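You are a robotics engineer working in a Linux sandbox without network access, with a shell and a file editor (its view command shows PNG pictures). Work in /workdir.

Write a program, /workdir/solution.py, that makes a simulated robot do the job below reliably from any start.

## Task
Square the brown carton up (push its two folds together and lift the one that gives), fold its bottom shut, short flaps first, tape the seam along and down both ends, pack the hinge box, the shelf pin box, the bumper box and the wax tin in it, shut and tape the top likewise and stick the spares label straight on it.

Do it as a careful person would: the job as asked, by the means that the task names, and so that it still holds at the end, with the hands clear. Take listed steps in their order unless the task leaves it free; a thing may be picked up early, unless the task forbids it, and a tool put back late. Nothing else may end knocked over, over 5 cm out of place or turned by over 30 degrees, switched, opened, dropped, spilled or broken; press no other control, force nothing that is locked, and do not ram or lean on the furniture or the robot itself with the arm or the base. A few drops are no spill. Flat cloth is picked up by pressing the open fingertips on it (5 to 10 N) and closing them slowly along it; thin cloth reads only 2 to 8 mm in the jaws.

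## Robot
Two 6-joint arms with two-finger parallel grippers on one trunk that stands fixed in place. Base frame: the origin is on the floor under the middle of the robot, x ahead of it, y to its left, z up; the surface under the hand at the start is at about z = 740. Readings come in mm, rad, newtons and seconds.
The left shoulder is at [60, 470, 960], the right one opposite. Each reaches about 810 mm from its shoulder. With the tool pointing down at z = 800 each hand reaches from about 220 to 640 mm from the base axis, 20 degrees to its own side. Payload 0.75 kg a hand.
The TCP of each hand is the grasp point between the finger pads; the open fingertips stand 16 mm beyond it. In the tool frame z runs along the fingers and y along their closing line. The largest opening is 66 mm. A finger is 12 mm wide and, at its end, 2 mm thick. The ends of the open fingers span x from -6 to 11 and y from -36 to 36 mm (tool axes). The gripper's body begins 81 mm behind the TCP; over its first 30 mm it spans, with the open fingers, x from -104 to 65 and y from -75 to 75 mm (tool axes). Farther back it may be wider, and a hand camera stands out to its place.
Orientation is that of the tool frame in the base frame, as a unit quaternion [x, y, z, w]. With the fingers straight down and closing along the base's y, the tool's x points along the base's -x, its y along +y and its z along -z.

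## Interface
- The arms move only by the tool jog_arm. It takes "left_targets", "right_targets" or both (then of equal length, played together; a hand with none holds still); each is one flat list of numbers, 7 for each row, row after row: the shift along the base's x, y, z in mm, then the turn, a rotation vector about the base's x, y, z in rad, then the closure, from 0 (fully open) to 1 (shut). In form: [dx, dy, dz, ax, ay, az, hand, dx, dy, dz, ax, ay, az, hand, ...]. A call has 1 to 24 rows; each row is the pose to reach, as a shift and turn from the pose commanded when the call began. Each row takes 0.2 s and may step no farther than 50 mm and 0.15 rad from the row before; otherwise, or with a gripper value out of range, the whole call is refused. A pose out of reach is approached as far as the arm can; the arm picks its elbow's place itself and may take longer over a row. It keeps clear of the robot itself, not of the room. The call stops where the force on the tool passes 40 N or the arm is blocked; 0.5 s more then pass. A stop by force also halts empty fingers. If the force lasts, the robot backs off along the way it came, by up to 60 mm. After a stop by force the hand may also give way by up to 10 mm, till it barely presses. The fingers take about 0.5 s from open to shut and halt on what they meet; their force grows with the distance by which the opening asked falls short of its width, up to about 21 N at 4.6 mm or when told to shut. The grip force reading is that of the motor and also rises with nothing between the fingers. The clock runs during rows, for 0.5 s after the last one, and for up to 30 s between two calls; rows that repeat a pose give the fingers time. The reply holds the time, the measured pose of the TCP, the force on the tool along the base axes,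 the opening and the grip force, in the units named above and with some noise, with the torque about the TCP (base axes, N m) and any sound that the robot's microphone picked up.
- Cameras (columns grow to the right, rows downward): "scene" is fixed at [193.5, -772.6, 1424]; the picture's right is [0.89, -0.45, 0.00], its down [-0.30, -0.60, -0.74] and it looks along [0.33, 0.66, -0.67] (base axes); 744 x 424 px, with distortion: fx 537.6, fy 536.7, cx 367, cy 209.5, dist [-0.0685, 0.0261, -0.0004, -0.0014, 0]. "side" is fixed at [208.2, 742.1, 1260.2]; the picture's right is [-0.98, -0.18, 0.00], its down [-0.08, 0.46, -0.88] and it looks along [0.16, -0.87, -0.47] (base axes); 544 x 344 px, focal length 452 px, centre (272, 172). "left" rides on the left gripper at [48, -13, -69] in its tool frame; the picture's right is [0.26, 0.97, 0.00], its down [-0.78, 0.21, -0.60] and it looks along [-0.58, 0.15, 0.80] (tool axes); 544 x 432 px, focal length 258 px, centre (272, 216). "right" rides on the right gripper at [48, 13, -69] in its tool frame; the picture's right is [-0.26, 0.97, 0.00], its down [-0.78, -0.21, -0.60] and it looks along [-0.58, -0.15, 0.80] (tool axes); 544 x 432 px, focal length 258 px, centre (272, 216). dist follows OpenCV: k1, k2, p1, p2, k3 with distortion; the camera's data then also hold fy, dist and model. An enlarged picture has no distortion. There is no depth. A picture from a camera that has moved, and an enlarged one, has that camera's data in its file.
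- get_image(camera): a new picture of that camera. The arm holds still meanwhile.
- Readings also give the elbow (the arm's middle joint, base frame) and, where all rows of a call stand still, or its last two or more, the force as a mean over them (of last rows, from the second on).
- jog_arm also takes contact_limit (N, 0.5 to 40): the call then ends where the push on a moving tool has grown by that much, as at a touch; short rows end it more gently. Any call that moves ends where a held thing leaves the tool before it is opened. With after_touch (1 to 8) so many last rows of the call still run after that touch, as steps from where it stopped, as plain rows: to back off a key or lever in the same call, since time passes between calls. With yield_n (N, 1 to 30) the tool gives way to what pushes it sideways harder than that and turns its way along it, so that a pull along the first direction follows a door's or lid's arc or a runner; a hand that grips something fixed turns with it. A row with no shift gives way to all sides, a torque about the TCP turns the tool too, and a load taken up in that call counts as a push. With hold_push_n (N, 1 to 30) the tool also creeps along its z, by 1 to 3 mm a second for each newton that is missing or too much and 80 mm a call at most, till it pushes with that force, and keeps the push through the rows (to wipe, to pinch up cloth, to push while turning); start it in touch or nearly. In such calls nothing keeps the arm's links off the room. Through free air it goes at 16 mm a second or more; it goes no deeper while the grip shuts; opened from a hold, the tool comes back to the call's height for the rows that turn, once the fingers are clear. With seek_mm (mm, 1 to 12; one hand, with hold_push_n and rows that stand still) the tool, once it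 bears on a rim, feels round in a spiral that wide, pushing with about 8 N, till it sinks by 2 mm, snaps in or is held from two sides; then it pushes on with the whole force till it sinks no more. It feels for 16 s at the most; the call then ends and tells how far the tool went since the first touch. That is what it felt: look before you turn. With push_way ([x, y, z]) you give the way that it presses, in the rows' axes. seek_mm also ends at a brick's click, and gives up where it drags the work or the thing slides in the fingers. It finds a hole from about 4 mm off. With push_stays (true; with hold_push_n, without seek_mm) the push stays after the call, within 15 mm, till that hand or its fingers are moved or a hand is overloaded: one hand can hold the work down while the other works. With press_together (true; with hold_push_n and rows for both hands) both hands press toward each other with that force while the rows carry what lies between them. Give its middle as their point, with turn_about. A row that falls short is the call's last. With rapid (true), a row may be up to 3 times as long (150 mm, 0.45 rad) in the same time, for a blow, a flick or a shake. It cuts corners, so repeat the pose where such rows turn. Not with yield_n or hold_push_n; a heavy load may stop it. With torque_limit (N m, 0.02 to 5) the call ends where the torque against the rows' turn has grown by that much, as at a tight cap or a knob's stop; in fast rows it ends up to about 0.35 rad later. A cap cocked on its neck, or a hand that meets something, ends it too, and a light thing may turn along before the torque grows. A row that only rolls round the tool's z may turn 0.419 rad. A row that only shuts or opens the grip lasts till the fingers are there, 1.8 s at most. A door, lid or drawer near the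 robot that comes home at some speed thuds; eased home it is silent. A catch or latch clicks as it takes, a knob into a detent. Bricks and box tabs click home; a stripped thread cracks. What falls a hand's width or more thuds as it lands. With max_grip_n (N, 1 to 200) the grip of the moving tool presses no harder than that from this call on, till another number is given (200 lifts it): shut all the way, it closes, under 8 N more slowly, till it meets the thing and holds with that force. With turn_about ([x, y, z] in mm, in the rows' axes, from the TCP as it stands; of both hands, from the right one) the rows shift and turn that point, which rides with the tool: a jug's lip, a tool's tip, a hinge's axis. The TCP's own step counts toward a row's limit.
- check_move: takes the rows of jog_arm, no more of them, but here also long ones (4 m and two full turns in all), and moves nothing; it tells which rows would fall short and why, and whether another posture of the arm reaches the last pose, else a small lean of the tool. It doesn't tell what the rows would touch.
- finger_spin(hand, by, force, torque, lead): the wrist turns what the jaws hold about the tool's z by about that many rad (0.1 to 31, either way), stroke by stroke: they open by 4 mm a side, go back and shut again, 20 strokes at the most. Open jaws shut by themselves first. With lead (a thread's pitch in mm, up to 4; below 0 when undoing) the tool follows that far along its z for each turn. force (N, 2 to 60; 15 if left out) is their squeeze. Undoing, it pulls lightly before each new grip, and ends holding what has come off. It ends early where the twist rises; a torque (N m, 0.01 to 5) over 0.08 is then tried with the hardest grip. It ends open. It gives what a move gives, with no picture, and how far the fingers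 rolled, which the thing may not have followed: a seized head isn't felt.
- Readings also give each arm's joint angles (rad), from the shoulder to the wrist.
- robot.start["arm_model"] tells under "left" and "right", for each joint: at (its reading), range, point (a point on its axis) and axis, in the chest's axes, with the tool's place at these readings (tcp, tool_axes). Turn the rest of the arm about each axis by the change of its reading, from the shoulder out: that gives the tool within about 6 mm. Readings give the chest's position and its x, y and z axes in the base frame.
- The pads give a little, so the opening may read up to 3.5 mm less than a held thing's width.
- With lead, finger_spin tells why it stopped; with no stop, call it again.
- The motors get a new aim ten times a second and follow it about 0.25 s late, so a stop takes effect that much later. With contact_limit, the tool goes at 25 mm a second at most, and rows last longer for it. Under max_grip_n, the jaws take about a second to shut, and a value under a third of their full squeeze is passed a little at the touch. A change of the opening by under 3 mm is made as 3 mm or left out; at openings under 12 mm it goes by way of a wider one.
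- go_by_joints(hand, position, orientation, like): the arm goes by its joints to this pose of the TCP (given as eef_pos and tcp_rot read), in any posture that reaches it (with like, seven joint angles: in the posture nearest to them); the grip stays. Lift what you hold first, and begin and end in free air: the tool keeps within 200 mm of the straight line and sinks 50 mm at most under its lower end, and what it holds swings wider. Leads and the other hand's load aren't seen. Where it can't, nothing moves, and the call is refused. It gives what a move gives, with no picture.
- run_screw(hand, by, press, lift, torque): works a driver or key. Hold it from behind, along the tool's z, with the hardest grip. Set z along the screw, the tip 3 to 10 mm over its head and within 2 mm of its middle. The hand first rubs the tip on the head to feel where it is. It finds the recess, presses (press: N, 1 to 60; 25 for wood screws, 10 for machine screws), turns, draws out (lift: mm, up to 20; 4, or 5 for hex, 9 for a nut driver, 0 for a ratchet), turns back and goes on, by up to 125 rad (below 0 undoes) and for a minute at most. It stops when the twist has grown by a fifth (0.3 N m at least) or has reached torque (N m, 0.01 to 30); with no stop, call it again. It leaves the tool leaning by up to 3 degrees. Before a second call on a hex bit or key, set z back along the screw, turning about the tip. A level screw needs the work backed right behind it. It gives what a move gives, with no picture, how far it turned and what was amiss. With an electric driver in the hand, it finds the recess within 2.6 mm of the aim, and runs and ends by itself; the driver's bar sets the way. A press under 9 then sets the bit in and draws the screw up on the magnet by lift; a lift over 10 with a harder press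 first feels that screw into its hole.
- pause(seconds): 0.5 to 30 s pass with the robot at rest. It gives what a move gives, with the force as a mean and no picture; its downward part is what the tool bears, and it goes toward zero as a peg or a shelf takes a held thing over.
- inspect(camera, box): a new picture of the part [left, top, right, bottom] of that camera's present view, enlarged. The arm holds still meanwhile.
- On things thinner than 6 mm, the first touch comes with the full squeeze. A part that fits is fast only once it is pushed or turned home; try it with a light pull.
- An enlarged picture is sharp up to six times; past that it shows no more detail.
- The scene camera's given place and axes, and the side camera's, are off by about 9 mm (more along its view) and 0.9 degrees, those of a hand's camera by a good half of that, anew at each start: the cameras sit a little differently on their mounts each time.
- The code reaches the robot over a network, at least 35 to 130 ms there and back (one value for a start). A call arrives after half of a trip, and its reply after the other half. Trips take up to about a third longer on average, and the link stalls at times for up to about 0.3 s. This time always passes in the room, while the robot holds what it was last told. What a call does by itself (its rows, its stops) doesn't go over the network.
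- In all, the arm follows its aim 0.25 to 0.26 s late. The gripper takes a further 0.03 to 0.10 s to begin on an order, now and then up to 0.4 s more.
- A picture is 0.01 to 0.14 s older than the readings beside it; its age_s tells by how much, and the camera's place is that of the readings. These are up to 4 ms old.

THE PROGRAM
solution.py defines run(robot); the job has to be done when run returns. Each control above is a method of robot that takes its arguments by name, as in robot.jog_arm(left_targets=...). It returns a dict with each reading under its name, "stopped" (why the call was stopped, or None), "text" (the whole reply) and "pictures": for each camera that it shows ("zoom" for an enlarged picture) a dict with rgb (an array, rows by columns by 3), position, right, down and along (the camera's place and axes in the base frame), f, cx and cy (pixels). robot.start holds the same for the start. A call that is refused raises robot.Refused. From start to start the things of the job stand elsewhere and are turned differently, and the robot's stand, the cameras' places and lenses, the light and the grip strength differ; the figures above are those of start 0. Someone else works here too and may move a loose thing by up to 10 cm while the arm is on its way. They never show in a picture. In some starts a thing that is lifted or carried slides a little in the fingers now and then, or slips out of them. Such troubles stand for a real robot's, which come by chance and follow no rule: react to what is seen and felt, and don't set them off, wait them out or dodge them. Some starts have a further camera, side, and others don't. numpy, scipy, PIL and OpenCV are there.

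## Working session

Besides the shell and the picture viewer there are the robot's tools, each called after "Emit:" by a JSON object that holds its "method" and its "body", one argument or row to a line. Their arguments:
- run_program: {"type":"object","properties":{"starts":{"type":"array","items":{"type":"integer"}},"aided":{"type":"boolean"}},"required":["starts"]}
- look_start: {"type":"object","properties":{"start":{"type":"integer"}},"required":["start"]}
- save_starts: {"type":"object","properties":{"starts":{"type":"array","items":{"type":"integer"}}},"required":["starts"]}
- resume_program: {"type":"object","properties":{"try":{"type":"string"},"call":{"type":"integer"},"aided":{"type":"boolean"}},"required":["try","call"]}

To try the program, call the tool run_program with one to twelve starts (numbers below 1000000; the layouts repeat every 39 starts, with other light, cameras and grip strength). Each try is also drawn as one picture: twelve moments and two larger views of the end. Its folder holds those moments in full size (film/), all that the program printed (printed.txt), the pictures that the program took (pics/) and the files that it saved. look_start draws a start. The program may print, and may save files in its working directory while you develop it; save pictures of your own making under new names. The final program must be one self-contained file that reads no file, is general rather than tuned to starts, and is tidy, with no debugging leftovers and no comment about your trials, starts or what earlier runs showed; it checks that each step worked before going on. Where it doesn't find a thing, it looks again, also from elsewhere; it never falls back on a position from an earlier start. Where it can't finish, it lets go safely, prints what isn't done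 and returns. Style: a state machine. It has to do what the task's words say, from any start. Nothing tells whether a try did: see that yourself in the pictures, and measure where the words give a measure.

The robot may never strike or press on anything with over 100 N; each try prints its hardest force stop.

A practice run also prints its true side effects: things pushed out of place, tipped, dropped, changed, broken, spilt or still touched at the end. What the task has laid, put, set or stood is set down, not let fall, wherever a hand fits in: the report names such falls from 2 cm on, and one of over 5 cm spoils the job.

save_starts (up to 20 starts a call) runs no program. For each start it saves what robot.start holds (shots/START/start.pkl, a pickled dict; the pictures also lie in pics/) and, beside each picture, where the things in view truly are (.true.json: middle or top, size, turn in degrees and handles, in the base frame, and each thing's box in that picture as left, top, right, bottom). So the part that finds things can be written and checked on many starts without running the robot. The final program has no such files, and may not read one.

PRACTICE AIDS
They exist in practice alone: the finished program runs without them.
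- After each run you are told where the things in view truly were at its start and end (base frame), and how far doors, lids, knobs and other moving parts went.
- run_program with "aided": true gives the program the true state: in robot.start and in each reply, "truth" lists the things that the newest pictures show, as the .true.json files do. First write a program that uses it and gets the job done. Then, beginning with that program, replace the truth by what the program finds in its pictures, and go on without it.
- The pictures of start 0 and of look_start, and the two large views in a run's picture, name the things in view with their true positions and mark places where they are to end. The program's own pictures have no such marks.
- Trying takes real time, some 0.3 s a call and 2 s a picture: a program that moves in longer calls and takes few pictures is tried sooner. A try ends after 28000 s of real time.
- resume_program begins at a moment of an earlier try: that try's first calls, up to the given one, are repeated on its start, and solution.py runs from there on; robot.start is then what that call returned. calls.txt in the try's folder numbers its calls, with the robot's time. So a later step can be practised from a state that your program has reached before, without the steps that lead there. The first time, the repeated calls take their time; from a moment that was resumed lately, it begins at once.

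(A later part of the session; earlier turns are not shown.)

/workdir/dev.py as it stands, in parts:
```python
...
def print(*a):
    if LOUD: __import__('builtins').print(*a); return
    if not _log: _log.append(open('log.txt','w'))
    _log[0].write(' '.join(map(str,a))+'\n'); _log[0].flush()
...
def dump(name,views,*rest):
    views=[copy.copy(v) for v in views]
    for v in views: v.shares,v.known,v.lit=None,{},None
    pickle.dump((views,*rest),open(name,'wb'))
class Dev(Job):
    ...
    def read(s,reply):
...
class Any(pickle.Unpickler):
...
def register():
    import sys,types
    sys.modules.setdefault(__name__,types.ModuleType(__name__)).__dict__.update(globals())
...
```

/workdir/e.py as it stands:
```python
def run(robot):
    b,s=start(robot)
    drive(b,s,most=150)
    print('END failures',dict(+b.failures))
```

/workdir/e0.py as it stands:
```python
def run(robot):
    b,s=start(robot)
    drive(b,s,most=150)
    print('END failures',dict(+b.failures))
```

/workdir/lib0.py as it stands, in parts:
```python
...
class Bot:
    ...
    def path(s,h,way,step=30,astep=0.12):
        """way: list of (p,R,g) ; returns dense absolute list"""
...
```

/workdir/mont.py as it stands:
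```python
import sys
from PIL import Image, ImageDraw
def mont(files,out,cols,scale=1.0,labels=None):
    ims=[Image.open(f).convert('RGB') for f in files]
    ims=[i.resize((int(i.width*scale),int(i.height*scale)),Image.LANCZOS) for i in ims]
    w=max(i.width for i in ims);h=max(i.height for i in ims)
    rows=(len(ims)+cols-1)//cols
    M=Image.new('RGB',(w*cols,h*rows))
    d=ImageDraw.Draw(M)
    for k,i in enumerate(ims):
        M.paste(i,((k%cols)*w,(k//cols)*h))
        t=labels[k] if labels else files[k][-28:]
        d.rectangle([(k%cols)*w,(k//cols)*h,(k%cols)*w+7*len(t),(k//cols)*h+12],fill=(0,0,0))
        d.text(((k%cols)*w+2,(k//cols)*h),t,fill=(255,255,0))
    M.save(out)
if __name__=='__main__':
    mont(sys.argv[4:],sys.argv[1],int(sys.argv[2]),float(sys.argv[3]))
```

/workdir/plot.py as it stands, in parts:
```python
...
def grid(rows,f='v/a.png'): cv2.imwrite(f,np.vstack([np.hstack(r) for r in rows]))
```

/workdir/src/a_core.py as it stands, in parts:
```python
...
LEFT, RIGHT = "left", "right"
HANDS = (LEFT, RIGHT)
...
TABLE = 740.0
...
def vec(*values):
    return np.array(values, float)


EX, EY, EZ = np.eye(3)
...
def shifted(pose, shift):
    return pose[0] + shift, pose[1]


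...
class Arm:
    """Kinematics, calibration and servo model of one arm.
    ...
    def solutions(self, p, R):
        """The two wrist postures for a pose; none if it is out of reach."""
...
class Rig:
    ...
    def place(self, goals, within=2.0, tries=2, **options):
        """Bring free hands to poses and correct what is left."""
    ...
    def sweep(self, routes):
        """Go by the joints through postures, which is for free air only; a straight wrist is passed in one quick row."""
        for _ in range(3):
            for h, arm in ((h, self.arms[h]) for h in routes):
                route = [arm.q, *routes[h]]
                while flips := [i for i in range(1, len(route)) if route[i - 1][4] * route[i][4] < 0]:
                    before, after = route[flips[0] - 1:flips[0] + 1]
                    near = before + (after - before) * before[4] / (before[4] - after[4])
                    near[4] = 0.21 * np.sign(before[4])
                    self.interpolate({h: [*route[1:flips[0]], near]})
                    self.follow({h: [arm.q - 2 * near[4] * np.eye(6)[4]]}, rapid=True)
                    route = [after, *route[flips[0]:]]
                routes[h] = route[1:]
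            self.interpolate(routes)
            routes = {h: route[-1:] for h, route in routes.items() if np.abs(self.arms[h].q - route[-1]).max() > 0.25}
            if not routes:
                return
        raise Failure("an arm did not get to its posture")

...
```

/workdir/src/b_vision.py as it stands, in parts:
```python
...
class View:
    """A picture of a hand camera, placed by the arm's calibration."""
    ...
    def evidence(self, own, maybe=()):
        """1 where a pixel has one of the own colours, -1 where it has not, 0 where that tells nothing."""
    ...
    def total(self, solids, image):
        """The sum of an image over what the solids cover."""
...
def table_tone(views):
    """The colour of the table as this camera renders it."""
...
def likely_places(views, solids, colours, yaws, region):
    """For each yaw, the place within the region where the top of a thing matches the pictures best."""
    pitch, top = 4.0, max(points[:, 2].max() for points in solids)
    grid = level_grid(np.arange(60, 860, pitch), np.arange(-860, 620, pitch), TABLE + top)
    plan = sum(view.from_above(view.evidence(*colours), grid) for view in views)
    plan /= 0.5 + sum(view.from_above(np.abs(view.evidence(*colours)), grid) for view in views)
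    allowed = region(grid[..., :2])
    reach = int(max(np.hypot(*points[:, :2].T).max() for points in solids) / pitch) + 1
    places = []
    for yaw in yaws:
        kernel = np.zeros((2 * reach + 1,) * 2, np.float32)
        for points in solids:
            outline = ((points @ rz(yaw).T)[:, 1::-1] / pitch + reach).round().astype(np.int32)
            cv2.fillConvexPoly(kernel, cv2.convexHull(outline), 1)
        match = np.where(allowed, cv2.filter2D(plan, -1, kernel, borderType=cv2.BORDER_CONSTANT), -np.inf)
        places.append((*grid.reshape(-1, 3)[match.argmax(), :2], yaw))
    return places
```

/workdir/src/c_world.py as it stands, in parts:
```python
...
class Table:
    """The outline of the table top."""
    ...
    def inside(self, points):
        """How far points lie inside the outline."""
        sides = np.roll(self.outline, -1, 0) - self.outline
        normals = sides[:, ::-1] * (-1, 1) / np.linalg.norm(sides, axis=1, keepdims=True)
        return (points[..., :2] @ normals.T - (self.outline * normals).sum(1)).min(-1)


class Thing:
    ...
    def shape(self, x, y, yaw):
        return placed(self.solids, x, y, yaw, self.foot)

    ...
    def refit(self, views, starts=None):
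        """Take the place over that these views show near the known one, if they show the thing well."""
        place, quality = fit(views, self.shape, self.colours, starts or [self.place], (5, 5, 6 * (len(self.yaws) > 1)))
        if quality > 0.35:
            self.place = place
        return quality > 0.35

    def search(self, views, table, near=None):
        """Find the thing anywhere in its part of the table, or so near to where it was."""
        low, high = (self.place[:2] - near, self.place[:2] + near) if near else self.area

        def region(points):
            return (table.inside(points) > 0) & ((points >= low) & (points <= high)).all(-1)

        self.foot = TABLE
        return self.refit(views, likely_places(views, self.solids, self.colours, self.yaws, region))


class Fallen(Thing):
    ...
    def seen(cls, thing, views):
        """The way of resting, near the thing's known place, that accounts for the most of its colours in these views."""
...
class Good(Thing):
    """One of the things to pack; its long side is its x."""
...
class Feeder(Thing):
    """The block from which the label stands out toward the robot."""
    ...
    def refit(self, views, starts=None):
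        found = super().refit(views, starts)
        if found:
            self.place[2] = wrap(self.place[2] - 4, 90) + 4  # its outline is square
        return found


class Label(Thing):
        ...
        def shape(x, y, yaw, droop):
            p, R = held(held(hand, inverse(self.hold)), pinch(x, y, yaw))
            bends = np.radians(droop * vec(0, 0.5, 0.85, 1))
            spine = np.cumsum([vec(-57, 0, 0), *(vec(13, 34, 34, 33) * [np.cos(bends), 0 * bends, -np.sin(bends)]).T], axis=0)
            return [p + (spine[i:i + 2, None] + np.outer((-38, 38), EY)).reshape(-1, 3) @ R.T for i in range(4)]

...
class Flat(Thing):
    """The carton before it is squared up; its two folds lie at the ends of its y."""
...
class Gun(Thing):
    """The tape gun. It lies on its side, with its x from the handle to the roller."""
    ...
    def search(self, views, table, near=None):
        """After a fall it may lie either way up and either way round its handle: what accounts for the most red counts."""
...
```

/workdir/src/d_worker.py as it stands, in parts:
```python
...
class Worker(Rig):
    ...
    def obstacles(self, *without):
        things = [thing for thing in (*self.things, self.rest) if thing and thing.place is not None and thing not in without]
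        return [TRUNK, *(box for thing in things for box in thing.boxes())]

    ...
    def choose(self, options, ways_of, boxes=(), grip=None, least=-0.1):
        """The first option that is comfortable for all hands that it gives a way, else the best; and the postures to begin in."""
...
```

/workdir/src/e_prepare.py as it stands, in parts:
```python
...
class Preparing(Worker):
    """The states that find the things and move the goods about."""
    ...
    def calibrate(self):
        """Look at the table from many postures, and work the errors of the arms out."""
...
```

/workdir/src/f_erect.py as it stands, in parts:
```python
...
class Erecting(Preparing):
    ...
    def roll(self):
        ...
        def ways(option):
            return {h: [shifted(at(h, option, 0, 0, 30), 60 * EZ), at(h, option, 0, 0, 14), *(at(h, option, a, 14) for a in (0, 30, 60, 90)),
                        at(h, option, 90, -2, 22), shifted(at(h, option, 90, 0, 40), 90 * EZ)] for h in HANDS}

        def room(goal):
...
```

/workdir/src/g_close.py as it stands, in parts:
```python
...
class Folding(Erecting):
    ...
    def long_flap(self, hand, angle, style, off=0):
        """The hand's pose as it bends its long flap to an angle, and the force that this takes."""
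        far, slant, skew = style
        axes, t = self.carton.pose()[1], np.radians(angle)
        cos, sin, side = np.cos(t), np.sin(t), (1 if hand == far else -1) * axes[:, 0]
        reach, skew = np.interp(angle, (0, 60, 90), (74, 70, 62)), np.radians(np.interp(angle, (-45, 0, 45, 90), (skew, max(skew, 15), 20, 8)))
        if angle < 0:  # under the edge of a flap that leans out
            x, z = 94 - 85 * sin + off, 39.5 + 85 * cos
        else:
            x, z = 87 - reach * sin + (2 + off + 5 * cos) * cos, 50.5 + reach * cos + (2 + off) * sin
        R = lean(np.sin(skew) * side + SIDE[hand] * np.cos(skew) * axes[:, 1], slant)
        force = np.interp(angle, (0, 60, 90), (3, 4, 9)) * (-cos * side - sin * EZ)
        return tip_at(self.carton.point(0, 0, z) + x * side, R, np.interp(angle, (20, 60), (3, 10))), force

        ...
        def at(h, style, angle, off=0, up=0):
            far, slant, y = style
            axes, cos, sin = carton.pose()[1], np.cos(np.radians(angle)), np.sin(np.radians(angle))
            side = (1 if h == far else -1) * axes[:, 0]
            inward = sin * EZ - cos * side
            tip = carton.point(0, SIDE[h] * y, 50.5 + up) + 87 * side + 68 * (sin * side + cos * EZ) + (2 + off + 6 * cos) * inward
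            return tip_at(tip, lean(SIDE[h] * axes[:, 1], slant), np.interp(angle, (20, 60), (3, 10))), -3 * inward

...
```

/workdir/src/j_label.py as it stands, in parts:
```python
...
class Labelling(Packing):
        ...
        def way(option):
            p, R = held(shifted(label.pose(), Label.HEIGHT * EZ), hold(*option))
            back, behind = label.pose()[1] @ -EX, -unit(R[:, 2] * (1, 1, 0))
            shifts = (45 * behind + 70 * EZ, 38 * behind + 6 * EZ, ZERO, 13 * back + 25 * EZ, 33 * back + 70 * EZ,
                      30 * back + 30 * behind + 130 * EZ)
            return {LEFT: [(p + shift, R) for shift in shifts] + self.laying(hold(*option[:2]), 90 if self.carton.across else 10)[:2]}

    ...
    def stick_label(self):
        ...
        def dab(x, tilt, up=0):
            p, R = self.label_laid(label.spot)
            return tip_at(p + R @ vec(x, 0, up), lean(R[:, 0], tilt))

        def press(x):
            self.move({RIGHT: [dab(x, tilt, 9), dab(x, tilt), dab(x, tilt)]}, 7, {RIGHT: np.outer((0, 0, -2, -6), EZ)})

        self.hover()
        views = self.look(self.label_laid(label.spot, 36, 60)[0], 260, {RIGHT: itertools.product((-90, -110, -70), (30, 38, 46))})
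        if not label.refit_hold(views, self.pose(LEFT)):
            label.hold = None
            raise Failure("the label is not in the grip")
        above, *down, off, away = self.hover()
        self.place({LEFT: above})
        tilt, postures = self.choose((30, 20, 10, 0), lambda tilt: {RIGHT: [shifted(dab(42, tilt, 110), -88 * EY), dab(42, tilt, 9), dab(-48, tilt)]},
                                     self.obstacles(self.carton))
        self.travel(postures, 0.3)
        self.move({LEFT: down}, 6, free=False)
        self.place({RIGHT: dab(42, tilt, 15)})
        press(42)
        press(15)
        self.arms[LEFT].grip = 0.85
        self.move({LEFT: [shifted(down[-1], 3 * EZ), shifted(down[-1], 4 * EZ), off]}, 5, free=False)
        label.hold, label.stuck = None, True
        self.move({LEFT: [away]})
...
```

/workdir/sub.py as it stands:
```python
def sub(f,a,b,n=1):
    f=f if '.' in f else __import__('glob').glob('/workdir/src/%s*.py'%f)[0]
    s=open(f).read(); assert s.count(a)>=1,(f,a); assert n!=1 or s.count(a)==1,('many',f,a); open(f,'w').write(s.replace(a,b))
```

View /workdir/v/a.png

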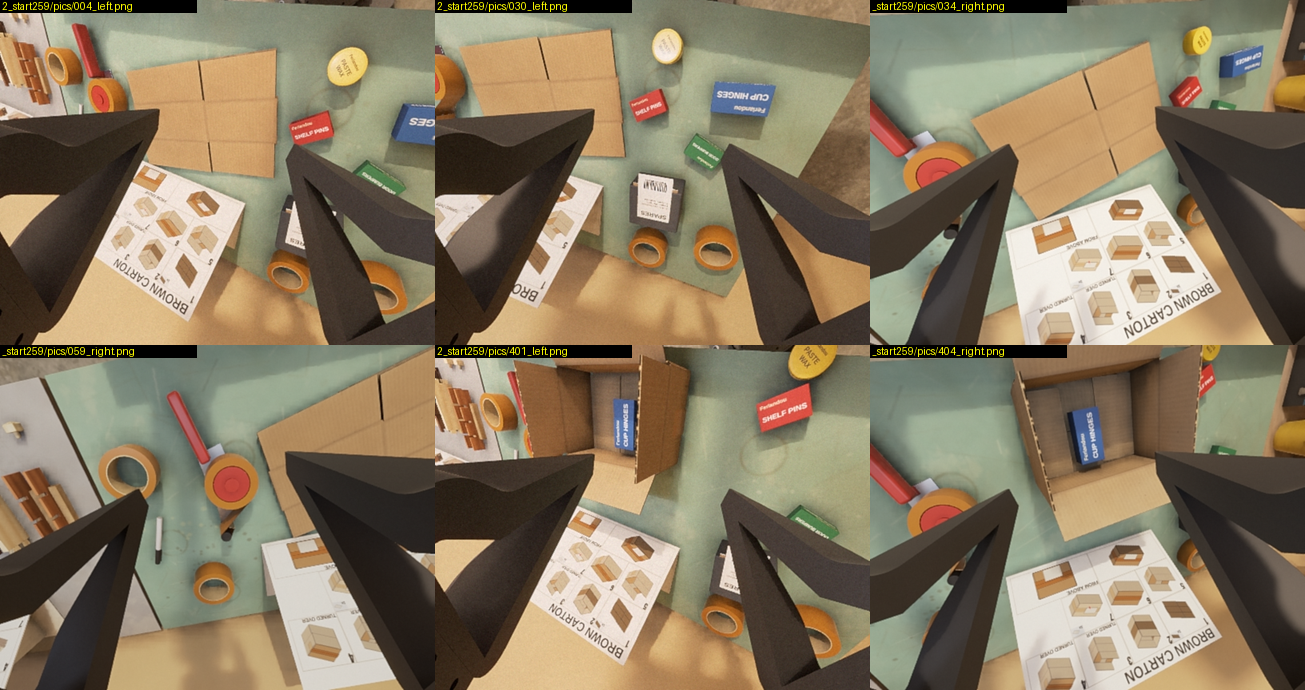

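```bash
cd /workdir && mkdir -p v/surv && cp e0.py e.py && cat src/*.py dev.py > devlib.py && cat > surv.py <<'EOF'
import sys,json,glob,os,re
args=sys.argv[1:]; sys.argv=['x']
exec(''.join(open(f).read() for f in sorted(glob.glob('src/*.py')))+open('dev.py').read())
register()
from PIL import Image
def load(f): return Any(open(f,'rb')).load()
LIKE={v.arm.hand:v.mount for v in load('runs/148_start236/see_114.pkl')[0]}
def rebuild(arm,png,near):
    d=json.load(open(png[:-4]+'.json')); d['rgb']=np.array(Image.open(png).convert('RGB')); d['position']=vec(*d['position'])
    axes=Rotation.from_matrix(np.column_stack([d[k] for k in ("right","down","along")])).as_matrix()
    m=LIKE[arm.hand]; R=axes@m[1].T; p=d['position']-R@m[0]
    arm.q=min(Arm(arm.hand).solutions(p,R),key=lambda q:np.abs(q-near).sum())
    return View(arm,d,66)
def views_of(run,arms):
    o=[]
    for h in HANDS:
        files=[f for f in sorted(glob.glob(run+'/pics/*_%s.png'%h)) if '/000_' not in f][:10]
        o+=[rebuild(arms[h],f,vec(*q)) for f,q in zip(files,Preparing.SURVEY[h])]
    return o
def runs():
    R={}
    for r in sorted(glob.glob('runs/1[1-9]?_start*')):
        if int(r[5:8])>=116 and len(glob.glob(r+'/pics/00[1-9]_left.png'))>=2 and len(glob.glob(r+'/pics/0[0-6]?_*.png'))>=22: R.setdefault(int(r.split('start')[1]),r)
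    return R
if args[:1]==['build']:
    for s,r in list(runs().items())[int(args[1])::2]:
        if os.path.exists('v/surv/%d.pkl'%s): continue
        ck=sorted(glob.glob(r+'/ck_*.pkl'),key=lambda f:int(f.split('_')[-1][:-4]))
        try:
            if ck: arms=load(ck[0])[2]['arms']
            else:
                arms={h:Arm(h) for h in HANDS}; V=views_of(r,arms); calibrate(V)
                for h,a in arms.items(): a.table_tone=table_tone([v for v in V if v.arm is a])
            pickle.dump((r,{h:(a.errors,a.table_tone) for h,a in arms.items()}),open('v/surv/%d.pkl'%s,'wb')); print(s,r,flush=True) if 0 else None
        except Exception as e: print(s,r,e)
def survey_of(s):
    r,d=pickle.load(open('v/surv/%d.pkl'%s,'rb')); arms={h:Arm(h) for h in HANDS}
    for h in HANDS: arms[h].errors,arms[h].table_tone=d[h]
    return r,arms,views_of(r,arms)
EOF
export OMP_NUM_THREADS=1 OPENBLAS_NUM_THREADS=1; (timeout 560 python3 surv.py build 0 & timeout 560 python3 surv.py build 1; wait); ls v/surv | wc -l
```

```text
107
```

```bash
cd /workdir && cat > surv_t.py <<'EOF'
exec(open('surv.py').read())
tag,part=args[0],args[1]
S=sorted(int(f[7:-4]) for f in glob.glob('v/surv/*.pkl'))
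S=S[int(part)::2] if part in '01' else [int(x) for x in part.split(',')]
out={}
for s in S:
    r,arms,V=survey_of(s); table=Table(V); ov=[V[i] for i in (0,9,-10,-1)]
    things=[Flat(),Feeder(),Gun(),Good("hinge box","blue",100,52,40),Good("wax tin","yellow",54,54,34,True),Good("shelf pin box","red",70,45,30),Good("bumper box","green",75,48,25)]
    o={}
    for t in things:
        ok=t.search(ov,table) or t.search(V,table)
        if not ok: o[t.name]=None; continue
        sol=t.shape(*t.place); tot=np.array([v.total(sol,v.evidence(*t.colours)) for v in V]); seen=np.array([v.total(sol,np.abs(v.evidence(*t.colours))) for v in V])
        o[t.name]=(t.place,int((tot/np.maximum(seen,150)>0.35).sum()),tot.sum()/max(seen.sum(),1),table.inside(t.place[None])[0])
    out[s]=o
    if len(S)<8: print(s,o,table.outline)
pickle.dump(out,open('v/sv_%s_%s.pkl'%(tag,part),'wb'))
EOF
cat > surv_r.py <<'EOF'
import pickle,sys,numpy as np
np.set_printoptions(precision=0,suppress=True)
O={**pickle.load(open('v/sv_%s_0.pkl'%sys.argv[1],'rb')),**pickle.load(open('v/sv_%s_1.pkl'%sys.argv[1],'rb'))}
print(len(O),'surveys')
for n in next(iter(O.values())):
    sup=[];bad=[]
    for s,o in O.items():
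        if o[n] is None: bad.append((s,None)); continue
        mates=[p[n][0][:2] for t,p in O.items() if t%39==s%39 and t!=s and p[n] is not None]
        if mates and min(np.linalg.norm(m-o[n][0][:2]) for m in mates)>22: bad.append((s,o[n]))
        else: sup.append((o[n][1],round(o[n][2],2),round(o[n][3])))
    sup=np.array(sup); print(n,'views min',np.sort(sup[:,0])[:5].tolist(),'quality min',np.sort(sup[:,1])[:5].tolist(),'inside min',sup[:,2].min(),'BAD',bad)
EOF
export OMP_NUM_THREADS=1 OPENBLAS_NUM_THREADS=1; time (timeout 570 python3 surv_t.py old 0 & timeout 570 python3 surv_t.py old 1; wait); python3 surv_r.py old
```

```text
107 surveys
flat carton views min [19.0, 19.0, 19.0, 19.0, 20.0] quality min [0.95, 0.95, 0.95, 0.96, 0.96] inside min 111.0 BAD []
label feeder views min [9.0, 11.0, 12.0, 13.0, 13.0] quality min [0.44, 0.44, 0.46, 0.47, 0.47] inside min 157.0 BAD []
tape gun views min [5.0, 5.0, 5.0, 5.0, 5.0] quality min [0.75, 0.77, 0.78, 0.79, 0.8] inside min 155.0 BAD []
hinge box views min [5.0, 5.0, 6.0, 7.0, 7.0] quality min [0.7, 0.72, 0.72, 0.73, 0.73] inside min 54.0 BAD []
wax tin views min [5.0, 6.0, 6.0, 6.0, 6.0] quality min [0.6, 0.61, 0.65, 0.67, 0.67] inside min 38.0 BAD []
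shelf pin box views min [4.0, 4.0, 5.0, 5.0, 5.0] quality min [0.72, 0.73, 0.86, 0.86, 0.86] inside min 41.0 BAD []
bumper box views min [4.0, 4.0, 4.0, 4.0, 4.0] quality min [0.42, 0.44, 0.44, 0.46, 0.47] inside min 60.0 BAD []
real	5m46.828s
user	11m16.376s
sys	0m1.391s
```

```bash
cd /workdir && ls v/surv | sort -n | tr '\n' ' '; export OMP_NUM_THREADS=1 OPENBLAS_NUM_THREADS=1; (timeout 400 python3 surv.py build 0 & timeout 400 python3 surv.py build 1; wait); ls v/surv | wc -l; python3 surv_t.py x 259,220
```

```text
40.pkl 42.pkl 44.pkl 45.pkl 46.pkl 47.pkl 48.pkl 49.pkl 50.pkl 51.pkl 52.pkl 53.pkl 54.pkl 55.pkl 56.pkl 57.pkl 58.pkl 59.pkl 60.pkl 61.pkl 62.pkl 63.pkl 64.pkl 65.pkl 66.pkl 67.pkl 68.pkl 69.pkl 70.pkl 71.pkl 72.pkl 73.pkl 74.pkl 75.pkl 76.pkl 77.pkl 78.pkl 80.pkl 82.pkl 83.pkl 84.pkl 88.pkl 91.pkl 96.pkl 97.pkl 99.pkl 101.pkl 108.pkl 200.pkl 201.pkl 202.pkl 203.pkl 204.pkl 205.pkl 206.pkl 207.pkl 208.pkl 209.pkl 210.pkl 211.pkl 212.pkl 213.pkl 214.pkl 215.pkl 216.pkl 217.pkl 218.pkl 219.pkl 220.pkl 221.pkl 222.pkl 223.pkl 224.pkl 225.pkl 226.pkl 227.pkl 228.pkl 229.pkl 230.pkl 231.pkl 232.pkl 233.pkl 234.pkl 235.pkl 236.pkl 237.pkl 238.pkl 239.pkl 240.pkl 241.pkl 242.pkl 243.pkl 244.pkl 245.pkl 246.pkl 247.pkl 248.pkl 249.pkl 250.pkl 251.pkl 252.pkl 253.pkl 254.pkl 255.pkl 256.pkl 257.pkl 258.pkl 108
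259 {'flat carton': (array([ 464.6, -153.9,   13.5]), 20, np.float64(0.9767872551442124), np.float64(248.66696821387856)), 'label feeder': (array([633.1, 182.5,   6. ]), 15, np.float64(0.6963912369445613), np.float64(262.875)), 'tape gun': (array([ 425.9, -469.6,   14.9]), 8, np.float64(0.9147235443195957), np.float64(212.68754103378782)), 'hinge box': (array([361.5, 287.8,  96.4]), 8, np.float64(0.842802453317865), np.float64(139.01819325825593)), 'wax tin': (array([507.6, 523.1,   0. ]), 1, np.float64(-0.5522957411525243), np.float64(-64.70440479148272)), 'shelf pin box': (array([412. , 115.7, 121.9]), 16, np.float64(0.9354982901992147), np.float64(192.3191252072287)), 'bumper box': (array([485. , 254.5,  69. ]), 7, np.float64(0.5666911255398936), np.float64(204.68901675911326))} [[ 896.  440.]
 [ 388.  464.]
 [ 316.  464.]
 [ 240.  456.]
 [ 232.  452.]
 [ 228.  436.]
 [ 224.  380.]
 [ 220.  140.]
 [ 216. -148.]
 [ 212. -604.]
 [ 212. -736.]
 [ 216. -740.]
 [ 768. -748.]
 [ 896. -748.]]
220 {'flat carton': (array([ 464.3, -155.4,   13.5]), 20, np.float64(0.9837587623850261), np.float64(248.3125)), 'label feeder': (array([626., 180.,   3.]), 14, np.float64(0.5830754490067679), np.float64(265.410851989858)), 'tape gun': (array([ 426.5, -470.8,   14.5]), 6, np.float64(0.8851026045911152), np.float64(210.5)), 'hinge box': (array([360.9, 286.9,  97.1]), 7, np.float64(0.8837986632603718), np.float64(138.70375256766252)), 'wax tin': (array([301.2, 135.1,   0. ]), 9, np.float64(0.7992609424978235), np.float64(81.25408199725237)), 'shelf pin box': (array([412.3, 114.8, 122.6]), 15, np.float64(0.9332165153716298), np.float64(192.592694094056)), 'bumper box': (array([484. , 253.5,  71.6]), 8, np.float64(0.5304067385823032), np.float64(200.3518655135785))} [[ 896.  428.]
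 [ 536.  452.]
 [ 432.  456.]
 [ 256.  456.]
 [ 228.  448.]
 [ 224.  408.]
 [ 220.  136.]
 [ 216. -148.]
 [ 216. -736.]
 [ 220. -740.]
 [ 872. -752.]
 [ 896. -752.]]
```

```bash
cd /workdir && sed -n 215,275p src/c_world.py
```

```text
                *(Box(vec(*self.ROLL, 29), rz(a), vec(54, 22, 29)) for a in range(0, 180, 45))]
        super().__init__("tape gun", self.RED[False], (("red",), ()), bulk, range(0, 360, 10), ((220, 720), (-800, -250)))
        self.home, self.astray = None, False  # astray: the robot has left it elsewhere than at its home
        self.hold = None  # while it is held: where the jaws are on it, and how far it has swung down in them
        self.upturned = False
        self.whole = [self.HANDLE, drum(*self.ROLL, 54, (5, 53))], (("red", "tape"), ("dark",))
        self.middle, self.narrow_sides = vec(*self.ROLL, 29), (111, 40, -90)

    def overturn(self, upturned):
        self.upturned, self.solids = upturned, self.RED[upturned]

    def search(self, views, table, near=None):
        """After a fall it may lie either way up and either way round its handle: what accounts for the most red counts."""
        if not self.astray:
            return super().search(views, table, near)
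        known, found = self.place, [(0, self.place, self.upturned)]
        for upturned in (False, True):
            self.place = known
            self.overturn(upturned)
            if super().search(views, table, near):
                for start in (self.place, self.place + rz(self.place[2]) @ vec(-180, -36, 180)):
                    self.refit(views, [start])
                    red = sum(view.total(self.shape(*self.place), view.evidence(*self.colours)) for view in views)
                    found.append((red, self.place, upturned))
        red, self.place, upturned = max(found, key=lambda item: item[0])
        self.overturn(upturned)
        return red > 0

    def hand(self, hold=None):
        """The pose of the holding hand in the gun's frame."""
        *point, swing = self.hold if hold is None else hold
        return vec(*point), ry(-swing) @ rz(180) @ DOWN

    def refit_hold(self, view):
        """Take over how the gun sits in the jaws from the holding hand's view, if that shows it well.

        The swing shows only faintly, so it is drawn toward the one that the gun was given."""
        handle, both = view.evidence(("red",), ("dark",)), view.evidence(("red", "tape"), ("dark", "card"))

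        def shape(hold):
            p, R = held(view.arm.pose(view.q), inverse(self.hand(hold)))
            return [p + points @ R.T for points in self.whole[0]]

        def score(hold):
            return view.total(shape(hold)[:1], handle) + view.total(shape(hold), both) - 100 * abs(hold[3] - self.HOLD[3])

        starts = [vec(*self.hold[:3], swing) for swing in (self.HOLD[3], self.hold[3], 20, 40, 60)]
        hold = climb(score, max(starts, key=score), (4, 1, 4, 4))[0]
        if view.total(shape(hold)[:1], handle) > 0.6 * view.total(shape(hold)[:1], np.abs(handle)) + 500:
            self.hold = hold


class Carton:
    """The carton as four walls and eight flaps.

    Its frame lies in the middle of the walls, y along the long ones and z toward the end that is worked on.
    The walls stand at x = +-87 and y = +-122, and the shut flaps lie at z = +-50.5; the board is 3.5 mm thick.
    Lying, that end faces the robot. Flap angles run from 0, in line with the wall, to 90, shut."""

    FLAP, SHORT_HINGE = 85.0, 46.0
    COLOURS = (("card",), ("dark", "tape", "yellow", "green", "blue", "red"))
```

```bash
cd /workdir && cat > /tmp/p.py <<'EOF'
exec(open('/workdir/sub.py').read())
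sub('b_','''"""For each yaw, the place within the region where the top of a thing matches the pictures best."""''','''"""For each yaw, the three places within the region where the top of a thing matches the pictures best."""''')
sub('b_','''        places.append((*grid.reshape(-1, 3)[match.argmax(), :2], yaw))
''','''        for _ in range(3):
            i, j = np.unravel_index(match.argmax(), match.shape)
            places.append((*grid[i, j, :2], yaw))
            match[max(i - reach, 0):i + reach, max(j - reach, 0):j + reach] = -np.inf
''')
sub('c_','''        """Find the thing anywhere in its part of the table, or so near to where it was."""
        low, high = (self.place[:2] - near, self.place[:2] + near) if near else self.area
''','''        """Find the thing anywhere in its part of the table, or so near to where it was. What shows beyond the table is not it."""
        low, high = (self.place[:2] - near, self.place[:2] + near) if near else self.area
''')
sub('c_','''        self.foot = TABLE
        return self.refit(views, likely_places(views, self.solids, self.colours, self.yaws, region))
''','''        known, self.foot = self.place, TABLE
        starts = [place for place in likely_places(views, self.solids, self.colours, self.yaws, region) if region(vec(*place[:2]))]
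        while starts and self.refit(views, starts):
            if table.inside(self.place) > -12:
                return True
            starts.remove(min(starts, key=lambda place: np.linalg.norm((place - self.place)[:2])))
            self.place = known
        return False
''')
sub('f_','''            return {h: [shifted(at(h, option, 0, 0, 30), 60 * EZ), at(h, option, 0, 0, 14), *(at(h, option, a, 14) for a in (0, 30, 60, 90)),
                        at(h, option, 90, -2, 22), shifted''','''            return {h: [shifted(at(h, option, 0, 0, 30), 60 * EZ), at(h, option, 0, 0, 14),
                        *(at(h, option, a, 14) for a in (0, 30, 60, 90)),
                        at(h, option, 90, -2, 22), shifted''')
sub('g_','''        reach, skew = np.interp(angle, (0, 60, 90), (74, 70, 62)), np.radians(np.interp(angle, (-45, 0, 45, 90), (skew, max(skew, 15), 20, 8)))
''','''        reach = np.interp(angle, (0, 60, 90), (74, 70, 62))
        skew = np.radians(np.interp(angle, (-45, 0, 45, 90), (skew, max(skew, 15), 20, 8)))
''')
sub('j_','''        tilt, postures = self.choose((30, 20, 10, 0), lambda tilt: {RIGHT: [shifted(dab(42, tilt, 110), -88 * EY), dab(42, tilt, 9), dab(-48, tilt)]},
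                                     self.obstacles(self.carton))
''','''        tilt, postures = self.choose((30, 20, 10, 0), way, self.obstacles(self.carton))
''')
sub('j_','''        def press(x):
''','''        def way(tilt):
            return {RIGHT: [shifted(dab(42, tilt, 110), -88 * EY), dab(42, tilt, 9), dab(-48, tilt)]}

        def press(x):
''')
EOF
python3 /tmp/p.py; export OMP_NUM_THREADS=1 OPENBLAS_NUM_THREADS=1; time (timeout 570 python3 surv_t.py new 0 & timeout 570 python3 surv_t.py new 1; wait); python3 surv_r.py new
```

```text
108 surveys
flat carton views min [19.0, 19.0, 19.0, 19.0, 20.0] quality min [0.95, 0.95, 0.95, 0.96, 0.96] inside min 111.0 BAD []
label feeder views min [9.0, 11.0, 12.0, 13.0, 13.0] quality min [0.44, 0.44, 0.46, 0.47, 0.47] inside min 157.0 BAD []
tape gun views min [5.0, 5.0, 5.0, 5.0, 5.0] quality min [0.75, 0.77, 0.78, 0.79, 0.8] inside min 155.0 BAD []
hinge box views min [5.0, 5.0, 6.0, 7.0, 7.0] quality min [0.7, 0.72, 0.72, 0.73, 0.73] inside min 54.0 BAD []
wax tin views min [5.0, 6.0, 6.0, 6.0, 6.0] quality min [0.58, 0.6, 0.61, 0.65, 0.67] inside min 38.0 BAD []
shelf pin box views min [4.0, 4.0, 5.0, 5.0, 5.0] quality min [0.72, 0.73, 0.86, 0.86, 0.86] inside min 41.0 BAD []
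bumper box views min [4.0, 4.0, 4.0, 4.0, 4.0] quality min [0.42, 0.44, 0.44, 0.46, 0.47] inside min 60.0 BAD []
real	5m40.202s
user	11m11.405s
sys	0m0.997s
```

```bash
cd /workdir && cat > ends.py <<'EOF'
import sys,glob
from mont import mont
R=sorted(glob.glob('runs/%s_start*'%sys.argv[1]))
mont([sorted(glob.glob(r+'/pics/*_right.png'))[-1] for r in R],'v/a.png',4,0.66,[r[5:] for r in R])
mont([sorted(glob.glob(r+'/film/*.png'))[-1] for r in R],'v/b.png',3,0.72,[r[5:] for r in R])
EOF
python3 ends.py 152; cat src/*.py > solution.py && python3 -c "import solution"; rm -rf bak/src_153; cp -r src bak/src_153
```

```text
(no output)
```

View /workdir/v/a.png

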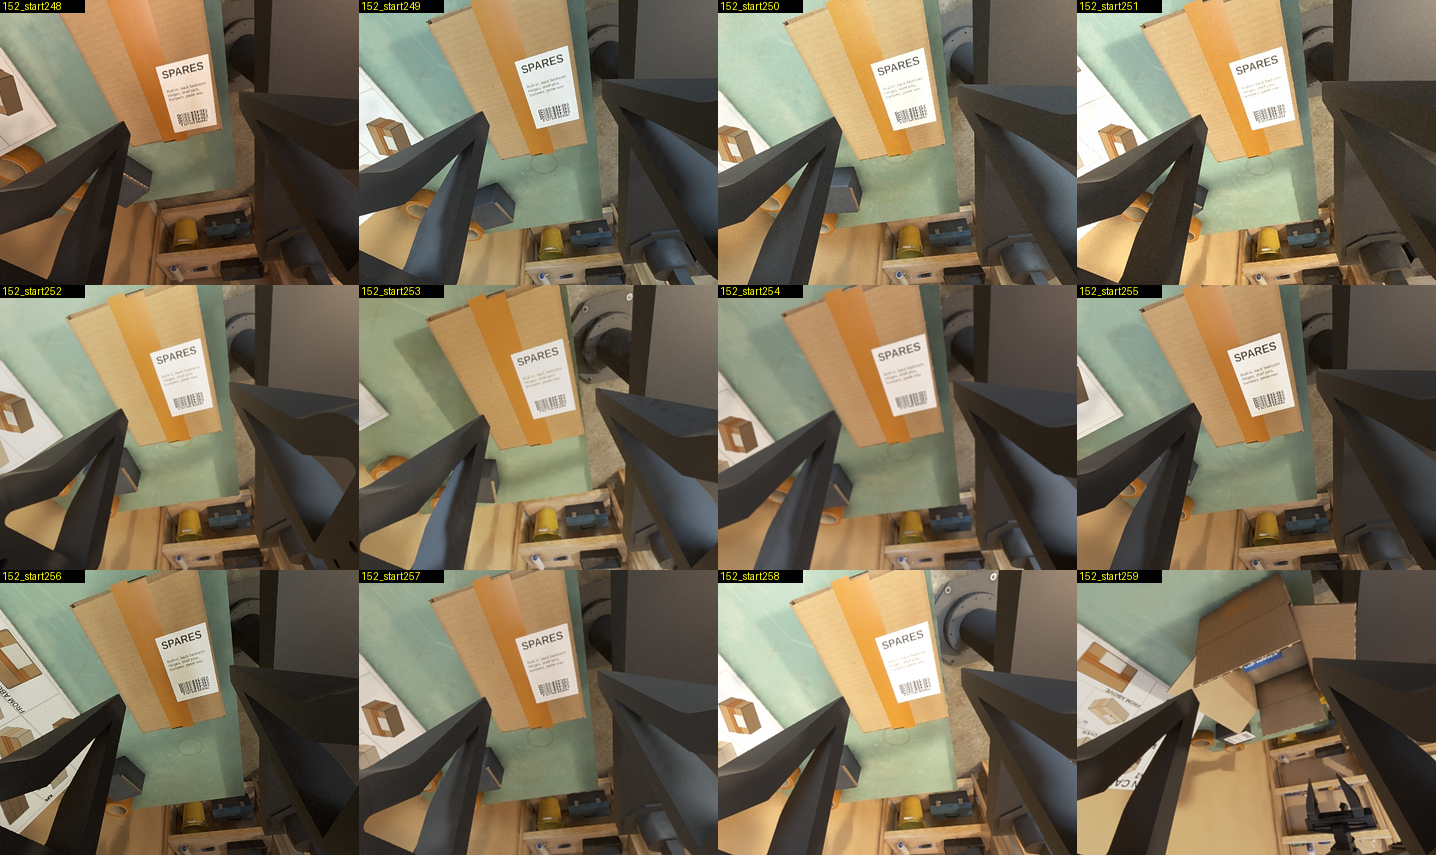

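```bash
cd /workdir; cat src/*.py | diff - solution.py && echo same; wc solution.py; python3 -c "import solution"; ls
```

```text
same
  2652  16941 135109 solution.py
ana.py
ba.py
bak
cal
cal.pkl
design.py
dev.py
devlib.py
dry.py
e.py
e0.py
e1.py
ends.py
env.py
fit.py
gen.py
idn.py
lay.py
lay2.py
lg.py
lib0.py
lr.sh
mk.sh
mont.py
off.py
p.py
pics
plot.py
runs
sfm.py
sh.sh
shots
slips.py
sm.py
solution.py
src
start0
sub.py
surv.py
surv_r.py
surv_t.py
t.py
t1.py
t10.py
t11.py
t12.py
t13.py
t14.py
t15.py
t16.py
t17.py
t18.py
t2.py
t3.py
t4.py
t5.py
t6.py
t7.py
t8.py
t9.py
t_all.py
t_fetch.py
t_flap.py
t_glare.py
t_see.py
t_stand.py
t_stand2.py
tr.sh
v
```

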